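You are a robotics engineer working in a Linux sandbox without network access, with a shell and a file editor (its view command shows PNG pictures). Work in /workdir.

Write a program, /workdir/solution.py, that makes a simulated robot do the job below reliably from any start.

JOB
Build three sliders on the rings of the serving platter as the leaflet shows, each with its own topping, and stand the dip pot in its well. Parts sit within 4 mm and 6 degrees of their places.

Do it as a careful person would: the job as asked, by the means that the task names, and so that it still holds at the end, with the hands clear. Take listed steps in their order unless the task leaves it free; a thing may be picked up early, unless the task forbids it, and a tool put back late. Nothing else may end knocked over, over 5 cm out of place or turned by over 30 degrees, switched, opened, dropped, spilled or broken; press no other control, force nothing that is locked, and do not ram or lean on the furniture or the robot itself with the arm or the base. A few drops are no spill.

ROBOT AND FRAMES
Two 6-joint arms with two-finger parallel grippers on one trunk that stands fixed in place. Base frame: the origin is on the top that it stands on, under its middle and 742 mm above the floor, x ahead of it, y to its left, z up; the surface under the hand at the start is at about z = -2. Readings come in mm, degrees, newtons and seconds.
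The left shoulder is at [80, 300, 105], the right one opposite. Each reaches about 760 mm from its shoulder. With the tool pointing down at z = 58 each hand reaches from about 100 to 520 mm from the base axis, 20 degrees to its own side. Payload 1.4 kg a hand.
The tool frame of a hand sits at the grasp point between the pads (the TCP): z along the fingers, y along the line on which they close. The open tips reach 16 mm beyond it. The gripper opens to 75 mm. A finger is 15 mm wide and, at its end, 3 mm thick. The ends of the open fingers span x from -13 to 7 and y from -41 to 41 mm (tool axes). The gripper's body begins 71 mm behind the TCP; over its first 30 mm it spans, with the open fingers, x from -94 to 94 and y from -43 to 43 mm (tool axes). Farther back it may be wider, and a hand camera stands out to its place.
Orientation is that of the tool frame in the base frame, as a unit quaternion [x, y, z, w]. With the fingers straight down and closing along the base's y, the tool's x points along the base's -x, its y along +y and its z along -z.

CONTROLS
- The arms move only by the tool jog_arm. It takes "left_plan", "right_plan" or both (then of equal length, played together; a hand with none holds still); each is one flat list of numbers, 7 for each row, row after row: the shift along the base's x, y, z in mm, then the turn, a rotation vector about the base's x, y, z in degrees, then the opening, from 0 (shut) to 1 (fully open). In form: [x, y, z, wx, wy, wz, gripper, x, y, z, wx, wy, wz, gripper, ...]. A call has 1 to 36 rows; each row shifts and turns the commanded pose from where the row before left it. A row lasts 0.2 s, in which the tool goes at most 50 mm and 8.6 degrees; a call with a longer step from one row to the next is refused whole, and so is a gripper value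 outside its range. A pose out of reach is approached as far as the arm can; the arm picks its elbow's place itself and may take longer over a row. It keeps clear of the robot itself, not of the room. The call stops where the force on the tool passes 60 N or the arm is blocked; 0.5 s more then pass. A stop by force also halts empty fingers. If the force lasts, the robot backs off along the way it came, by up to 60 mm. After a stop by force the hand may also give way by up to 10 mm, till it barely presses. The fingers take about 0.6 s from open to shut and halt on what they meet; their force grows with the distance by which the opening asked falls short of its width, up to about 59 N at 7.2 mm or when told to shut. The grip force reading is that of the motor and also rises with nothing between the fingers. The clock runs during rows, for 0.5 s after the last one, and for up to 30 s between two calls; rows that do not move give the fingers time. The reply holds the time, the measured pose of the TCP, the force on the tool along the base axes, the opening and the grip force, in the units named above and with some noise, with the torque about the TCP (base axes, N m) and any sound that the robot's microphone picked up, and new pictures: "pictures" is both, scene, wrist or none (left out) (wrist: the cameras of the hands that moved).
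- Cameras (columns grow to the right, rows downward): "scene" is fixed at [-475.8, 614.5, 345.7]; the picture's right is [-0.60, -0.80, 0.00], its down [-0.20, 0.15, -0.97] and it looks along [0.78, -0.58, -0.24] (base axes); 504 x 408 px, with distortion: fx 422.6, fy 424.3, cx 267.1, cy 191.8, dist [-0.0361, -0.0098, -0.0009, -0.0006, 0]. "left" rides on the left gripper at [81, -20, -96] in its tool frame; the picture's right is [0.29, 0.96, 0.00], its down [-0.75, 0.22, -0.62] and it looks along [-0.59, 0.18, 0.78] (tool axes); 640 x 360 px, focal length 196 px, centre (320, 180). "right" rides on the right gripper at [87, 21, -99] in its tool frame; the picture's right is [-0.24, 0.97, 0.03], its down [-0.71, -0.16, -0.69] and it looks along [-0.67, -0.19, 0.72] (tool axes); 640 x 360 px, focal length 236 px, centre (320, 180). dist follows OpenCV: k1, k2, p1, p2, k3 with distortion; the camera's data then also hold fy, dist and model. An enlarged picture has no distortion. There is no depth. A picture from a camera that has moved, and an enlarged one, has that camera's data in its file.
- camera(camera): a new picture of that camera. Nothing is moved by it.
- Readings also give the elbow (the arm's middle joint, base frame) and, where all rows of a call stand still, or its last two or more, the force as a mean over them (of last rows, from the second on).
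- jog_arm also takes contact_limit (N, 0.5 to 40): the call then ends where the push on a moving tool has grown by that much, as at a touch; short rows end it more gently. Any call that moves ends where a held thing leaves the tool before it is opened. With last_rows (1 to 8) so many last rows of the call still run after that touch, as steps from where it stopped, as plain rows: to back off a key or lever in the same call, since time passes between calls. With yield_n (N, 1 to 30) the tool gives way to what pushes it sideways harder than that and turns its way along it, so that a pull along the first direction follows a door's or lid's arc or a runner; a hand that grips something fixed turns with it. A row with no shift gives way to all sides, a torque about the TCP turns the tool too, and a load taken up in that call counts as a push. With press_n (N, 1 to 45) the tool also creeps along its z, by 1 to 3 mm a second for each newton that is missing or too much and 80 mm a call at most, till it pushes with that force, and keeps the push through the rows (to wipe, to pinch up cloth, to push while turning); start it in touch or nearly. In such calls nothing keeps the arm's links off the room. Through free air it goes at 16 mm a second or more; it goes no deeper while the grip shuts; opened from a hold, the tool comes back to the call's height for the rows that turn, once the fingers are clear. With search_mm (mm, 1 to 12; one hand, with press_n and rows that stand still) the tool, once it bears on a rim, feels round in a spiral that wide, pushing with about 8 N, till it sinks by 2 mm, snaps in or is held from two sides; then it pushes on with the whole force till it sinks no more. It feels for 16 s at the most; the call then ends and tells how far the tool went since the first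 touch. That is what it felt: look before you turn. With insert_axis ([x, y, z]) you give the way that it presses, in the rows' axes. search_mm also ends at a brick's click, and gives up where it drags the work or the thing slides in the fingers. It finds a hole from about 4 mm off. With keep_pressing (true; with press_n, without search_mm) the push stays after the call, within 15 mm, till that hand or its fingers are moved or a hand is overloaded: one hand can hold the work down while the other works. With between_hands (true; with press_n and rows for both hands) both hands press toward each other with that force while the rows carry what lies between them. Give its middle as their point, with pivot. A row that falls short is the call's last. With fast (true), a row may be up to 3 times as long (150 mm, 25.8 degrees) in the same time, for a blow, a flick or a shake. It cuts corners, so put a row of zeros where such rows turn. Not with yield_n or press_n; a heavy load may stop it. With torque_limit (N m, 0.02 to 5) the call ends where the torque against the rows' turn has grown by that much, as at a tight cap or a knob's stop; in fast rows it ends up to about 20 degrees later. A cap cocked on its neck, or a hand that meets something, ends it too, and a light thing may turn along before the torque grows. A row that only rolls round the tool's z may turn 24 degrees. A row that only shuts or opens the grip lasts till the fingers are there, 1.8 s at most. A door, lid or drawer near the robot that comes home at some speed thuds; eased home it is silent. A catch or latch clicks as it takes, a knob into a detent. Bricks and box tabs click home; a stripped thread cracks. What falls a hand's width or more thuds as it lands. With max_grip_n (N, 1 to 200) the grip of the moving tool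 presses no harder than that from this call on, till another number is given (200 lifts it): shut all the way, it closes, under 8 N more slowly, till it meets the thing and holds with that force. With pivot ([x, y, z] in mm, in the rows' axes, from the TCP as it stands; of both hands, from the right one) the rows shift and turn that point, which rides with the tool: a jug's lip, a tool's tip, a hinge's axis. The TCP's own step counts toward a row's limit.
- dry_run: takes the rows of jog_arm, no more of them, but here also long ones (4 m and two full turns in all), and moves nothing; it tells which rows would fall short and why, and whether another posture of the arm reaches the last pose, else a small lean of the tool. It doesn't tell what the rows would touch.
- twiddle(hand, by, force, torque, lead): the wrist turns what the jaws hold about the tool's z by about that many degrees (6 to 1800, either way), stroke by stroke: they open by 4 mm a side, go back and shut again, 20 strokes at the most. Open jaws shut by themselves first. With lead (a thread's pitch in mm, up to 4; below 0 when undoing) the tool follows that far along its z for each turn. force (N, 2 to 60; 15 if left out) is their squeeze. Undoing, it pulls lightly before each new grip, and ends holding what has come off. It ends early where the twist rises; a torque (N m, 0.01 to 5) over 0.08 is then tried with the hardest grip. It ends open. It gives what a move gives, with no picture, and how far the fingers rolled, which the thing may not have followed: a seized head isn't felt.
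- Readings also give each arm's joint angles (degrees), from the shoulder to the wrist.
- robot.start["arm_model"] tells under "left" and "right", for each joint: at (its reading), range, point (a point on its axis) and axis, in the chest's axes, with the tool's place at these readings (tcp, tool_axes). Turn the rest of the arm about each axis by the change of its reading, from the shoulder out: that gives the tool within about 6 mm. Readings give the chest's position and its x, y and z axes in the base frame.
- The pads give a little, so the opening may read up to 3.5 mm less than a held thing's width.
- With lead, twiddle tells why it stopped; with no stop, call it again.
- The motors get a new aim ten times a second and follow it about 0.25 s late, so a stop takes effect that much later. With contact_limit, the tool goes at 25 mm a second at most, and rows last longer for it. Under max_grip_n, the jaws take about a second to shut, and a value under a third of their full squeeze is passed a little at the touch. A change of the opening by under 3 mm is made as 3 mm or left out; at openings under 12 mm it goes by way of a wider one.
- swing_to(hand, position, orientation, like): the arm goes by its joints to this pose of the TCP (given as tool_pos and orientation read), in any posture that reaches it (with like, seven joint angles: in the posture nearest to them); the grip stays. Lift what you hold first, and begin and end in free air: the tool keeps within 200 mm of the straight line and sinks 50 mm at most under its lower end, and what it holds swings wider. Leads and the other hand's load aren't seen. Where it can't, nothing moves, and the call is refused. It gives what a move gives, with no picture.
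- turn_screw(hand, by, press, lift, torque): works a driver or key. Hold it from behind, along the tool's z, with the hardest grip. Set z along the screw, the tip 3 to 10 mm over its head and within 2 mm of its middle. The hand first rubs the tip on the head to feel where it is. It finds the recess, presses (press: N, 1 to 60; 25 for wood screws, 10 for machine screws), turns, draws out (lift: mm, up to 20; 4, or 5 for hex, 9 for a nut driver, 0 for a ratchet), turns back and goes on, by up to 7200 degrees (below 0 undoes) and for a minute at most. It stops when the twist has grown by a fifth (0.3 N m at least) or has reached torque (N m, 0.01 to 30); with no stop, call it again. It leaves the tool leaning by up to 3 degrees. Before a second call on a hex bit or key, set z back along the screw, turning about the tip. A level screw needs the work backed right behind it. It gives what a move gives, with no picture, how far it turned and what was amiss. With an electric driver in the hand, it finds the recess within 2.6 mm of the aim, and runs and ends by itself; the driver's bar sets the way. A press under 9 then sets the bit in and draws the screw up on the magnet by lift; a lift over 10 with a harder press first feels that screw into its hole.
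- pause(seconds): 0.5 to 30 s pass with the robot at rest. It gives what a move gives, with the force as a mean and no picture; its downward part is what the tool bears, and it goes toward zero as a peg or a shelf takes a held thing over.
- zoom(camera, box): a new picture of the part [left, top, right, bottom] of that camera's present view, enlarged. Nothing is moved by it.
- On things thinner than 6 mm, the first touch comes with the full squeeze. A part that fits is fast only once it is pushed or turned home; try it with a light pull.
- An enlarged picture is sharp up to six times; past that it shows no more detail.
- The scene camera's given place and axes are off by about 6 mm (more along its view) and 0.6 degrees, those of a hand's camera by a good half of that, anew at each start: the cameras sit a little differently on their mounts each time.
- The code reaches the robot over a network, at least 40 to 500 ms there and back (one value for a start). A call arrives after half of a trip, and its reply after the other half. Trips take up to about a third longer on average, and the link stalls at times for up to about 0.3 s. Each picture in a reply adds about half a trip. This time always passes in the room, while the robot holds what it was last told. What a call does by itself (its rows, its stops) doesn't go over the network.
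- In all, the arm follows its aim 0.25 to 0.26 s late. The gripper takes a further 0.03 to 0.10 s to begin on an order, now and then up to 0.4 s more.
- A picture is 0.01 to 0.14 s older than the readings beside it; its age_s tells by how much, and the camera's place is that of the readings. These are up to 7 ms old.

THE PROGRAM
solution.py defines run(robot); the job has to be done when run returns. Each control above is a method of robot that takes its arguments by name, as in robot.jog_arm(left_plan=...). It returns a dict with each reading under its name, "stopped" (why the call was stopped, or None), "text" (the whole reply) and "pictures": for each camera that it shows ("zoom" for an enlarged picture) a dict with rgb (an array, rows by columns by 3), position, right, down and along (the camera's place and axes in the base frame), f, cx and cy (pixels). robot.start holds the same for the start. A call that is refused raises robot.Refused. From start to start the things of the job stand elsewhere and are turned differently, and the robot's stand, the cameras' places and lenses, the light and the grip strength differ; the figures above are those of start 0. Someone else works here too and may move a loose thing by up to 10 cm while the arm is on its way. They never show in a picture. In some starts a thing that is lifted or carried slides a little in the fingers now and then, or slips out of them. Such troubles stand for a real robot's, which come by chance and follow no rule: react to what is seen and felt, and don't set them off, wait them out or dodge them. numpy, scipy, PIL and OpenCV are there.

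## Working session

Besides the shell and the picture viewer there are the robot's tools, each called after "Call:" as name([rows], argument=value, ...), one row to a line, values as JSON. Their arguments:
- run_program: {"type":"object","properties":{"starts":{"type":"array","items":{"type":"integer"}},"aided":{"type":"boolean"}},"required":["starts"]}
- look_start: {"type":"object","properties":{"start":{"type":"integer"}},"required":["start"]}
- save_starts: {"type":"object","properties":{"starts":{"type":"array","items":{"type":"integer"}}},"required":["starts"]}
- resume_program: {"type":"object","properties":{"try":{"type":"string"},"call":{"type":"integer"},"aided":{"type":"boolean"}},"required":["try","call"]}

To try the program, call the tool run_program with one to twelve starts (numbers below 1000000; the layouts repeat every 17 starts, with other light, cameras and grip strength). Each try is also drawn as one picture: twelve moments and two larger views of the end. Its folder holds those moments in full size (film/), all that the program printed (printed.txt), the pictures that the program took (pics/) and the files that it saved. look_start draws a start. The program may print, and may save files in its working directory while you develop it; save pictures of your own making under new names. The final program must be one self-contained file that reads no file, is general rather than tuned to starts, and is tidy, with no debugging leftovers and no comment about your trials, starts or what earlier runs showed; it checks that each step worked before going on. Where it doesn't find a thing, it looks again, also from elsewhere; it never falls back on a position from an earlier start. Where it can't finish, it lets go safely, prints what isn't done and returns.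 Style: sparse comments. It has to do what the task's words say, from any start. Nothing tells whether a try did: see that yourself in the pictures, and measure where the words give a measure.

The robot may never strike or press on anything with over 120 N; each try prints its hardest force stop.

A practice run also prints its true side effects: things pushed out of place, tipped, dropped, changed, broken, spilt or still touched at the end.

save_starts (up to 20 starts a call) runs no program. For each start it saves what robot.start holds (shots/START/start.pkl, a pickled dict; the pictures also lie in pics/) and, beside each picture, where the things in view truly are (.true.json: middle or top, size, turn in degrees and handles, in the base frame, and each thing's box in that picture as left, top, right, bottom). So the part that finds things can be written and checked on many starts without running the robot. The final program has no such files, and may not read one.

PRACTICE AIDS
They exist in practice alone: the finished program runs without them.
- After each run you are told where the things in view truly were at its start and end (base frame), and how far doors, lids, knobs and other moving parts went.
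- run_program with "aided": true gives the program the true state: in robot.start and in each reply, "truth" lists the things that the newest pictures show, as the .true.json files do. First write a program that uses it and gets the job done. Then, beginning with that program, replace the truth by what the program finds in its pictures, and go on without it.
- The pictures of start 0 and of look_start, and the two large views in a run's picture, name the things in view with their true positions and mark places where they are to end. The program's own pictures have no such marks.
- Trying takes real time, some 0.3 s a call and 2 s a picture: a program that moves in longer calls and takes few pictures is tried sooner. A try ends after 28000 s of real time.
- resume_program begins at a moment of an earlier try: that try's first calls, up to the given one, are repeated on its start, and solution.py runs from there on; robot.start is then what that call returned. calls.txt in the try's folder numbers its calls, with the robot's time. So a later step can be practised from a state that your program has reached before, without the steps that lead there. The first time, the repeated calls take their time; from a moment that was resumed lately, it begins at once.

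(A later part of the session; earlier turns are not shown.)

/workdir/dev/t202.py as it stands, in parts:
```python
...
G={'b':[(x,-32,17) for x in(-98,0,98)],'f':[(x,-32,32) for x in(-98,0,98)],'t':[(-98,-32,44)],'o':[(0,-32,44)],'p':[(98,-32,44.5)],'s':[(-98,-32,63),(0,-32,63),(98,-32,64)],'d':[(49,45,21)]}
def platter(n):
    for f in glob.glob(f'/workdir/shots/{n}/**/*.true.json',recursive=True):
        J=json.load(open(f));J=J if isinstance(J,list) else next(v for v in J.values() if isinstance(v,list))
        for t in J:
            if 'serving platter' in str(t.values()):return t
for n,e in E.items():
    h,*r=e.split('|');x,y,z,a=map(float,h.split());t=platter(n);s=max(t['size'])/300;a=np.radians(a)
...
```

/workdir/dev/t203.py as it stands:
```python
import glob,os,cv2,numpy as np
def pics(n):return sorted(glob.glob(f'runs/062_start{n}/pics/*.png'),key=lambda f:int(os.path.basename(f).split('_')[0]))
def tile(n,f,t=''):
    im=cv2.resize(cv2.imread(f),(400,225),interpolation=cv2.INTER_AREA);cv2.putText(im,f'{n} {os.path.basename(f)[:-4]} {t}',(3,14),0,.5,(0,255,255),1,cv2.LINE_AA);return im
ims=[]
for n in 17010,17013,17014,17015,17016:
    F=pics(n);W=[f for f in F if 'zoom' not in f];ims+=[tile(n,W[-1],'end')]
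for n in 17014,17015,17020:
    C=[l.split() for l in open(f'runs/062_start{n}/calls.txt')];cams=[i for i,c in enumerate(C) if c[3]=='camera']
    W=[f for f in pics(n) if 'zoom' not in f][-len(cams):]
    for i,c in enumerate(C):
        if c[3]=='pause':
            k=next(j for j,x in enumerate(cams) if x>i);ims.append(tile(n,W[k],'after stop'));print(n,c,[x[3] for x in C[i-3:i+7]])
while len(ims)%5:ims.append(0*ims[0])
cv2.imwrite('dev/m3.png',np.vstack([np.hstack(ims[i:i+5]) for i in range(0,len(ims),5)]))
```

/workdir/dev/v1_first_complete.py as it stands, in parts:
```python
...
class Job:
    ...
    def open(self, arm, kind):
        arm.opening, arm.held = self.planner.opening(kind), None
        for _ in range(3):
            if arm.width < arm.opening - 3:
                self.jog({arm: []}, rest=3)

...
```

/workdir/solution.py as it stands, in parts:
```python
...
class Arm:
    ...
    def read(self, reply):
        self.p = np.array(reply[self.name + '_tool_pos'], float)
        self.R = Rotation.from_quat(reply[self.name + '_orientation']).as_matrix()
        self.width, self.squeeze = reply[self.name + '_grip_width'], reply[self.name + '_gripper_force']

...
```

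View /workdir/dev/m3.png

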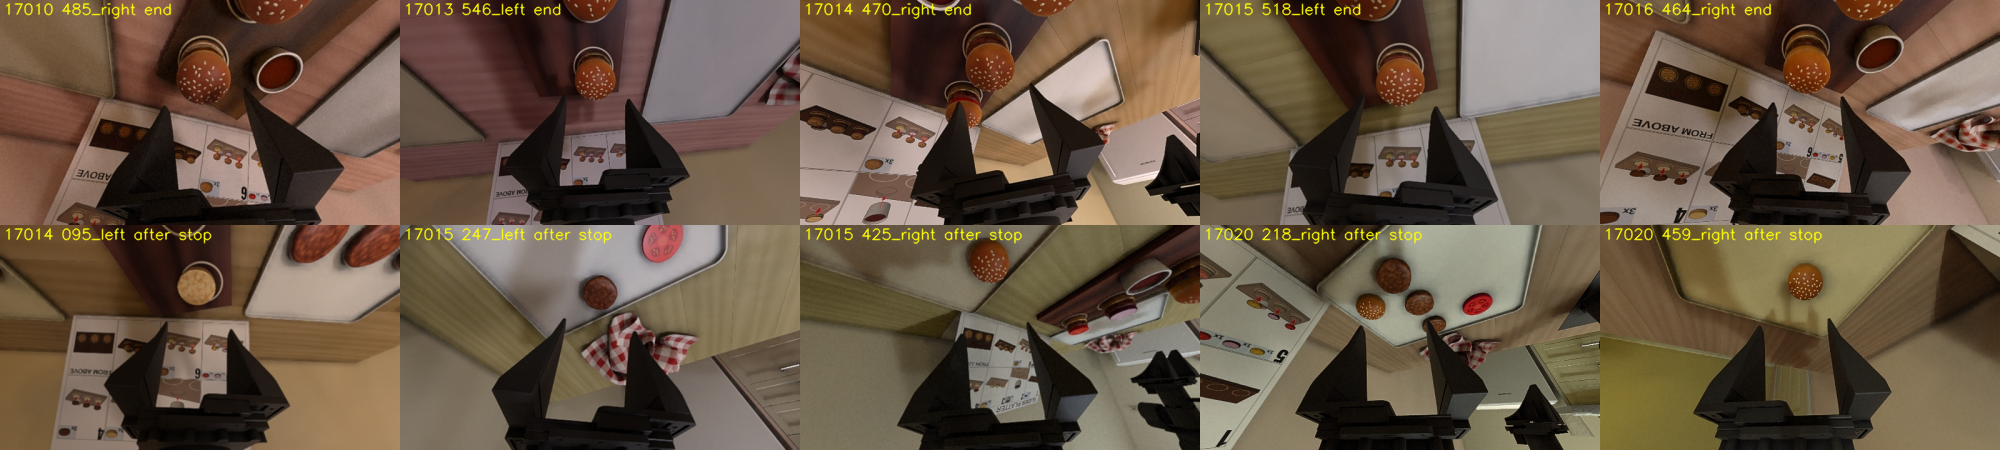

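View /workdir/runs/062_start17015/film.png

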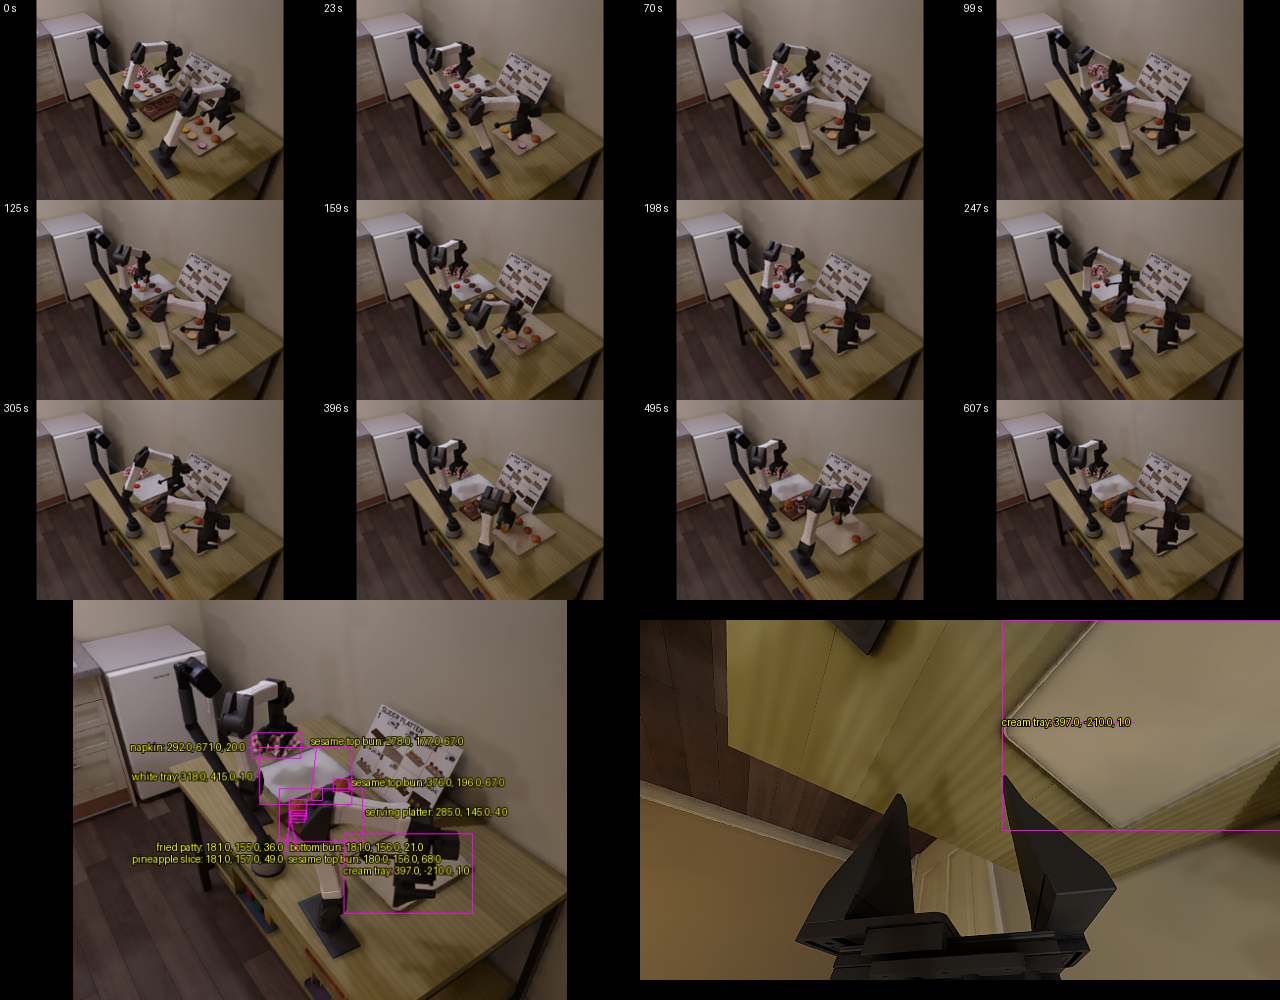

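Call:
run_program(starts=[17021,17022,17023,17024,17025])

```text
start 17021: the program ran to its end; ended at 474 s after 431 calls; force stops 0; side effects: none; picture: runs/064_start17021/film.png
truly, at the start (base frame, mm): serving platter middle [303.0, 52.0, 8.0], turned 85.0 degrees; bottom bun middle [316.0, 468.0, 11.0], turned -94.0 degrees; fried patty middle [398.0, 478.0, 10.0], turned -90.0 degrees; tomato slice middle [283.0, 313.0, 8.0], turned -115.0 degrees; sesame top bun middle [386.0, -179.0, 17.0], turned -92.0 degrees; bottom bun middle [295.0, 385.0, 11.0], turned -111.0 degrees; fried patty middle [398.0, 398.0, 10.0], turned -40.0 degrees; onion slice middle [290.0, -327.0, 8.0], turned -42.0 degrees; sesame top bun middle [377.0, -252.0, 17.0], turned -86.0 degrees; bottom bun middle [285.0, -253.0, 11.0], turned 175.0 degrees; fried patty middle [398.0, 318.0, 10.0], turned 10.0 degrees; sesame top bun middle [364.0, -332.0, 17.0], turned 117.0 degrees; dip pot middle [480.0, 321.0, 21.0], turned 145.0 degrees; cream tray middle [378.0, -250.0, 5.0], turned -92.0 degrees; white tray middle [383.0, 398.0, 5.0], turned -90.0 degrees; slider platter leaflet middle [643.0, 83.0, 132.0], turned -90.0 degrees
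truly, at the end (base frame, mm): serving platter middle [303.0, 52.0, 8.0], turned 85.0 degrees; bottom bun middle [342.0, 145.0, 25.0], turned -155.0 degrees; fried patty middle [341.0, 146.0, 40.0], turned 164.0 degrees; tomato slice middle [326.0, -47.0, 51.0], turned 149.0 degrees; sesame top bun middle [339.0, 147.0, 71.0], turned -85.0 degrees; bottom bun middle [333.0, 49.0, 25.0], turned -173.0 degrees; fried patty middle [325.0, -46.0, 40.0], turned -101.0 degrees; onion slice middle [333.0, 50.0, 51.0], turned 16.0 degrees; sesame top bun middle [325.0, -47.0, 70.0], turned -55.0 degrees; bottom bun middle [326.0, -46.0, 25.0], turned -153.0 degrees; fried patty middle [333.0, 48.0, 40.0], turned -21.0 degrees; pineapple slice middle [340.0, 146.0, 52.0], turned 42.0 degrees; sesame top bun middle [333.0, 49.0, 70.0], turned -145.0 degrees; dip pot middle [261.0, 103.0, 29.0], turned 99.0 degrees; white tray middle [383.0, 398.0, 5.0], turned -90.0 degrees; cream tray middle [378.0, -250.0, 5.0], turned -92.0 degrees
The platter is complete.

start 17022: the program ran to its end; ended at 447 s after 422 calls; force stops 0; side effects: none; picture: runs/064_start17022/film.png
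truly, at the start (base frame, mm): serving platter middle [248.0, 113.0, 8.0], turned -25.0 degrees; bottom bun middle [187.0, 523.0, 11.0], turned -151.0 degrees; fried patty middle [280.0, 526.0, 10.0], turned -83.0 degrees; tomato slice middle [246.0, -246.0, 8.0], turned -152.0 degrees; sesame top bun middle [409.0, 385.0, 17.0], turned -170.0 degrees; bottom bun middle [173.0, 448.0, 11.0], turned 99.0 degrees; fried patty middle [290.0, 442.0, 10.0], turned -33.0 degrees; onion slice middle [271.0, -330.0, 8.0], turned -34.0 degrees; sesame top bun middle [356.0, -166.0, 17.0], turned -49.0 degrees; bottom bun middle [190.0, 341.0, 11.0], turned -130.0 degrees; fried patty middle [300.0, 359.0, 10.0], turned 17.0 degrees; pineapple slice middle [254.0, -163.0, 9.0], turned 16.0 degrees; sesame top bun middle [396.0, -298.0, 17.0], turned -108.0 degrees; dip pot middle [384.0, -224.0, 20.0], turned -136.0 degrees; cream tray middle [352.0, -237.0, 5.0], turned -84.0 degrees; slider platter leaflet middle [572.0, 159.0, 132.0], turned -83.0 degrees
truly, at the end (base frame, mm): serving platter middle [248.0, 113.0, 8.0], turned -25.0 degrees; bottom bun middle [320.0, 46.0, 24.0], turned 100.0 degrees; fried patty middle [151.0, 124.0, 38.0], turned 175.0 degrees; tomato slice middle [150.0, 126.0, 50.0], turned -75.0 degrees; sesame top bun middle [151.0, 124.0, 68.0], turned 140.0 degrees; bottom bun middle [236.0, 86.0, 24.0], turned -30.0 degrees; fried patty middle [236.0, 85.0, 38.0], turned -119.0 degrees; onion slice middle [235.0, 85.0, 50.0], turned 61.0 degrees; sesame top bun middle [234.0, 86.0, 68.0], turned -8.0 degrees; bottom bun middle [152.0, 124.0, 24.0], turned 124.0 degrees; fried patty middle [320.0, 46.0, 38.0], turned -44.0 degrees;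 pineapple slice middle [320.0, 46.0, 50.0], turned 33.0 degrees; sesame top bun middle [320.0, 47.0, 69.0], turned -54.0 degrees; dip pot middle [308.0, 132.0, 28.0], turned -61.0 degrees; white tray middle [275.0, 441.0, 5.0], turned -83.0 degrees; cream tray middle [352.0, -237.0, 5.0], turned -84.0 degrees
The platter is complete.

start 17023: the program ran to its end; ended at 454 s after 411 calls; force stops 0; side effects: none; picture: runs/064_start17023/film.png
truly, at the start (base frame, mm): serving platter middle [242.0, 42.0, 5.0], turned -8.0 degrees; bottom bun middle [249.0, 431.0, 8.0], turned 130.0 degrees; fried patty middle [361.0, 443.0, 7.0], turned -88.0 degrees; tomato slice middle [284.0, 350.0, 5.0], turned -59.0 degrees; sesame top bun middle [448.0, 296.0, 14.0], turned 179.0 degrees; bottom bun middle [307.0, -324.0, 8.0], turned 99.0 degrees; fried patty middle [365.0, 361.0, 7.0], turned -38.0 degrees; onion slice middle [307.0, -398.0, 5.0], turned -47.0 degrees; sesame top bun middle [410.0, -330.0, 14.0], turned -55.0 degrees; bottom bun middle [255.0, 278.0, 8.0], turned -147.0 degrees; fried patty middle [368.0, 278.0, 7.0], turned 12.0 degrees; pineapple slice middle [328.0, -235.0, 6.0], turned 3.0 degrees; sesame top bun middle [402.0, -419.0, 14.0], turned 159.0 degrees; dip pot middle [422.0, -256.0, 18.0], turned 32.0 degrees; cream tray middle [405.0, -328.0, 2.0], turned -97.0 degrees; white tray middle [350.0, 360.0, 2.0], turned -88.0 degrees
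truly, at the end (base frame, mm): serving platter middle [242.0, 42.0, 5.0], turned -8.0 degrees; bottom bun middle [236.0, 10.0, 22.0], turned 40.0 degrees; fried patty middle [334.0, -3.0, 37.0], turned 170.0 degrees; tomato slice middle [140.0, 25.0, 49.0], turned -124.0 degrees; sesame top bun middle [139.0, 24.0, 68.0], turned 96.0 degrees; bottom bun middle [140.0, 24.0, 22.0], turned 169.0 degrees; fried patty middle [140.0, 25.0, 37.0], turned -90.0 degrees; onion slice middle [237.0, 11.0, 49.0], turned 33.0 degrees; sesame top bun middle [236.0, 11.0, 68.0], turned 9.0 degrees; bottom bun middle [334.0, -4.0, 22.0], turned 173.0 degrees; fried patty middle [237.0, 10.0, 37.0], turned -41.0 degrees; pineapple slice middle [334.0, -3.0, 49.0], turned 16.0 degrees; sesame top bun middle [333.0, -3.0, 69.0], turned -87.0 degrees; dip pot middle [296.0, 80.0, 26.0], turned 73.0 degrees; white tray middle [350.0, 360.0, 2.0], turned -88.0 degrees; cream tray middle [405.0, -328.0, 2.0], turned -97.0 degrees
The platter is complete.

start 17024: the program ran to its end; ended at 427 s after 409 calls; force stops 0; side effects: none; picture: runs/064_start17024/film.png
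truly, at the start (base frame, mm): serving platter middle [236.0, 23.0, 5.0], turned -22.0 degrees; bottom bun middle [262.0, -320.0, 8.0], turned 168.0 degrees; fried patty middle [395.0, 375.0, 7.0], turned -94.0 degrees; tomato slice middle [273.0, 376.0, 5.0], turned 6.0 degrees; sesame top bun middle [331.0, -253.0, 14.0], turned -84.0 degrees; bottom bun middle [263.0, 294.0, 8.0], turned 102.0 degrees; fried patty middle [389.0, 292.0, 7.0], turned -44.0 degrees; onion slice middle [238.0, -413.0, 5.0], turned -44.0 degrees; sesame top bun middle [473.0, 220.0, 14.0], turned -120.0 degrees; bottom bun middle [291.0, 223.0, 8.0], turned 5.0 degrees; fried patty middle [384.0, 209.0, 7.0], turned 6.0 degrees; pineapple slice middle [249.0, -247.0, 6.0], turned 6.0 degrees; sesame top bun middle [337.0, -325.0, 14.0], turned -87.0 degrees; dip pot middle [351.0, -419.0, 18.0], turned -143.0 degrees; white tray middle [375.0, 293.0, 2.0], turned -94.0 degrees; cream tray middle [332.0, -336.0, 2.0], turned -94.0 degrees
truly, at the end (base frame, mm): serving platter middle [236.0, 23.0, 5.0], turned -22.0 degrees; bottom bun middle [136.0, 30.0, 21.0], turned -109.0 degrees; fried patty middle [224.0, -6.0, 36.0], turned -158.0 degrees; sesame top bun middle [312.0, -41.0, 67.0], turned -89.0 degrees; bottom bun middle [223.0, -6.0, 22.0], turned 42.0 degrees; fried patty middle [312.0, -41.0, 36.0], turned -96.0 degrees; onion slice middle [224.0, -6.0, 47.0], turned 49.0 degrees; sesame top bun middle [225.0, -8.0, 66.0], turned 179.0 degrees; bottom bun middle [312.0, -41.0, 21.0], turned -36.0 degrees; fried patty middle [137.0, 30.0, 36.0], turned -12.0 degrees; pineapple slice middle [312.0, -42.0, 48.0], turned -4.0 degrees; sesame top bun middle [136.0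, 31.0, 65.0], turned 16.0 degrees; dip pot middle [295.0, 44.0, 25.0], turned -64.0 degrees; cream tray middle [332.0, -336.0, 2.0], turned -94.0 degrees; white tray middle [375.0, 293.0, 2.0], turned -94.0 degrees; napkin middle [381.0, 548.0, 22.0], its own corners [[420.0, 592.0, -3.0], [258.0, 571.0, 5.0], [409.0, 477.0, 32.0], [500.0, 497.0, -1.0]], 21% lying open
The platter is complete.

start 17025: the program ran to its end; ended at 648 s after 471 calls; force stops 0; side effects: none; picture: runs/064_start17025/film.png
truly, at the start (base frame, mm): serving platter middle [332.0, 128.0, 7.0], turned 16.0 degrees; bottom bun middle [326.0, 503.0, 9.0], turned 175.0 degrees; fried patty middle [419.0, 497.0, 8.0], turned -95.0 degrees; tomato slice middle [288.0, 345.0, 6.0], turned -7.0 degrees; sesame top bun middle [362.0, -221.0, 15.0], turned 97.0 degrees; bottom bun middle [324.0, 415.0, 9.0], turned 157.0 degrees; fried patty middle [411.0, 413.0, 8.0], turned -45.0 degrees; onion slice middle [238.0, -287.0, 6.0], turned -45.0 degrees; sesame top bun middle [494.0, 366.0, 15.0], turned 114.0 degrees; bottom bun middle [256.0, -209.0, 9.0], turned 59.0 degrees; fried patty middle [403.0, 330.0, 8.0], turned 5.0 degrees; pineapple slice middle [254.0, -121.0, 7.0], turned 5.0 degrees; sesame top bun middle [352.0, -307.0, 15.0], turned 75.0 degrees; dip pot middle [359.0, -150.0, 20.0], turned -59.0 degrees; white tray middle [396.0, 415.0, 3.0], turned -96.0 degrees; cream tray middle [335.0, -212.0, 3.0], turned -95.0 degrees
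truly, at the end (base frame, mm): serving platter middle [332.0, 128.0, 7.0], turned 16.0 degrees; bottom bun middle [340.0, 99.0, 24.0], turned 98.0 degrees; fried patty middle [434.0, 125.0, 39.0], turned -123.0 degrees; tomato slice middle [246.0, 71.0, 51.0], turned -78.0 degrees; sesame top bun middle [246.0, 70.0, 70.0], turned 146.0 degrees; bottom bun middle [437.0, 124.0, 24.0], turned 117.0 degrees; fried patty middle [340.0, 99.0, 39.0], turned -81.0 degrees; onion slice middle [340.0, 97.0, 51.0], turned 36.0 degrees; sesame top bun middle [341.0, 98.0, 70.0], turned 73.0 degrees; bottom bun middle [245.0, 71.0, 24.0], turned 98.0 degrees; fried patty middle [245.0, 72.0, 39.0], turned -54.0 degrees; pineapple slice middle [436.0, 125.0, 52.0], turned 44.0 degrees; sesame top bun middle [438.0, 125.0, 71.0], turned 139.0 degrees; dip pot middle [368.0, 186.0, 28.0], turned 18.0 degrees; white tray middle [396.0, 415.0, 3.0], turned -96.0 degrees; cream tray middle [335.0, -212.0, 3.0], turned -95.0 degrees
The platter is complete.
```

Call:
save_starts(starts=[17021,17022,17023,17024,17025])

```text
shots/17021: start.pkl, pics/000_scene.true.json, pics/000_right.true.json, pics/000_left.true.json
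shots/17022: start.pkl, pics/000_scene.true.json, pics/000_right.true.json, pics/000_left.true.json
shots/17023: start.pkl, pics/000_scene.true.json, pics/000_right.true.json, pics/000_left.true.json
shots/17024: start.pkl, pics/000_scene.true.json, pics/000_right.true.json, pics/000_left.true.json
shots/17025: start.pkl, pics/000_scene.true.json, pics/000_right.true.json, pics/000_left.true.json
```

```bash
cd /workdir && cmp solution.py dev/final_v5.py && echo same && python3 - <<'E'
s=open('dev/t202.py').read()
a,b=s.index('E={'),s.index("G={")
s=s[:a]+'''E={17021:"303 52 8 85|b 342 145 25|f 341 146 40|t 326 -47 51|s 339 147 71|b 333 49 25|f 325 -46 40|o 333 50 51|s 325 -47 70|b 326 -46 25|f 333 48 40|p 340 146 52|s 333 49 70|d 261 103 29",
17022:"248 113 8 -25|b 320 46 24|f 151 124 38|t 150 126 50|s 151 124 68|b 236 86 24|f 236 85 38|o 235 85 50|s 234 86 68|b 152 124 24|f 320 46 38|p 320 46 50|s 320 47 69|d 308 132 28",
17023:"242 42 5 -8|b 236 10 22|f 334 -3 37|t 140 25 49|s 139 24 68|b 140 24 22|f 140 25 37|o 237 11 49|s 236 11 68|b 334 -4 22|f 237 10 37|p 334 -3 49|s 333 -3 69|d 296 80 26",
17024:"236 23 5 -22|b 136 30 21|f 224 -6 36|s 312 -41 67|b 223 -6 22|f 312 -41 36|o 224 -6 47|s 225 -8 66|b 312 -41 21|f 137 30 36|p 312 -42 48|s 136 31 65|d 295 44 25",
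17025:"332 128 7 16|b 340 99 24|f 434 125 39|t 246 71 51|s 246 70 70|b 437 124 24|f 340 99 39|o 340 97 51|s 341 98 70|b 245 71 24|f 245 72 39|p 436 125 52|s 438 125 71|d 368 186 28"}
'''+s[b:].replace('062_','064_')
exec(s)
s=open('dev/t203.py').read().replace('062_','064_').replace('17010,17013,17014,17015,17016','range(17021,17026)').replace('17014,17015,17020','range(17021,17026)')
exec(s)
E
```

```text
same
17021 size 0.983 listed 13 of 13, worst 4.1 mm (s) pauses 0
17022 size 0.953 listed 13 of 13, worst 1.8 mm (b) pauses 0
17023 size 0.993 listed 13 of 13, worst 2.2 mm (s) pauses 1
17024 size 0.96 listed 12 of 13, worst 2.6 mm (s) pauses 0
17025 size 1.01 listed 13 of 13, worst 2.5 mm (f) pauses 0
17023 ['395', '433.9', 's', 'pause'] ['jog_arm', 'zoom', 'jog_arm', 'pause', 'zoom', 'jog_arm', 'jog_arm', 'camera', 'zoom', 'jog_arm']
```

View /workdir/dev/m3.png

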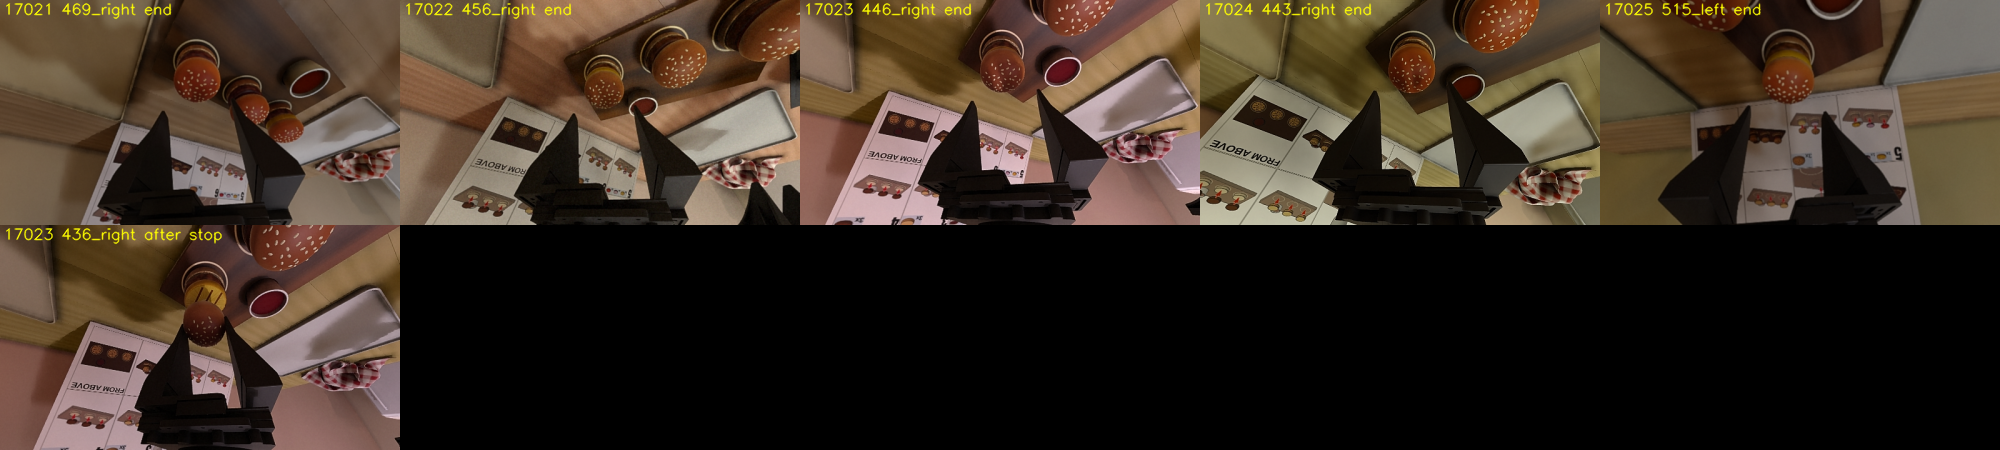

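```bash
cd /workdir && python3 - <<'E'
import json,glob,numpy as np
s=open('dev/t202.py').read();exec(s[s.index('def platter'):s.index('for n,e in E')]);print(platter(17021))
r=np.random.default_rng(0).uniform(-.5,.5,(100000,5));a=np.radians(85+r[:,4])
g=np.array([303,52])+r[:,:2]+.983*np.c_[98*np.cos(a)+32*np.sin(a),98*np.sin(a)-32*np.cos(a)]
d=np.linalg.norm([339,147]+r[:,2:4]-g,axis=1);print(np.percentile(d,[5,50,95]).round(1),(d>4).mean())
E
cmp solution.py dev/final_v5.py && python3 -c "import ast;ast.parse(open('solution.py').read())" && echo final-ok
```

```text
{'name': 'serving platter', 'centre': [303.0, 52.0, 8.0], 'size': [295.0, 157.0, 18.0], 'yaw': 85.0, 'tilt': 0, 'foot_top_z': [-1.0, 17.0], 'box': [216, 172, 297, 245]}
[3.1 4.1 5.2] 0.5829
final-ok
```

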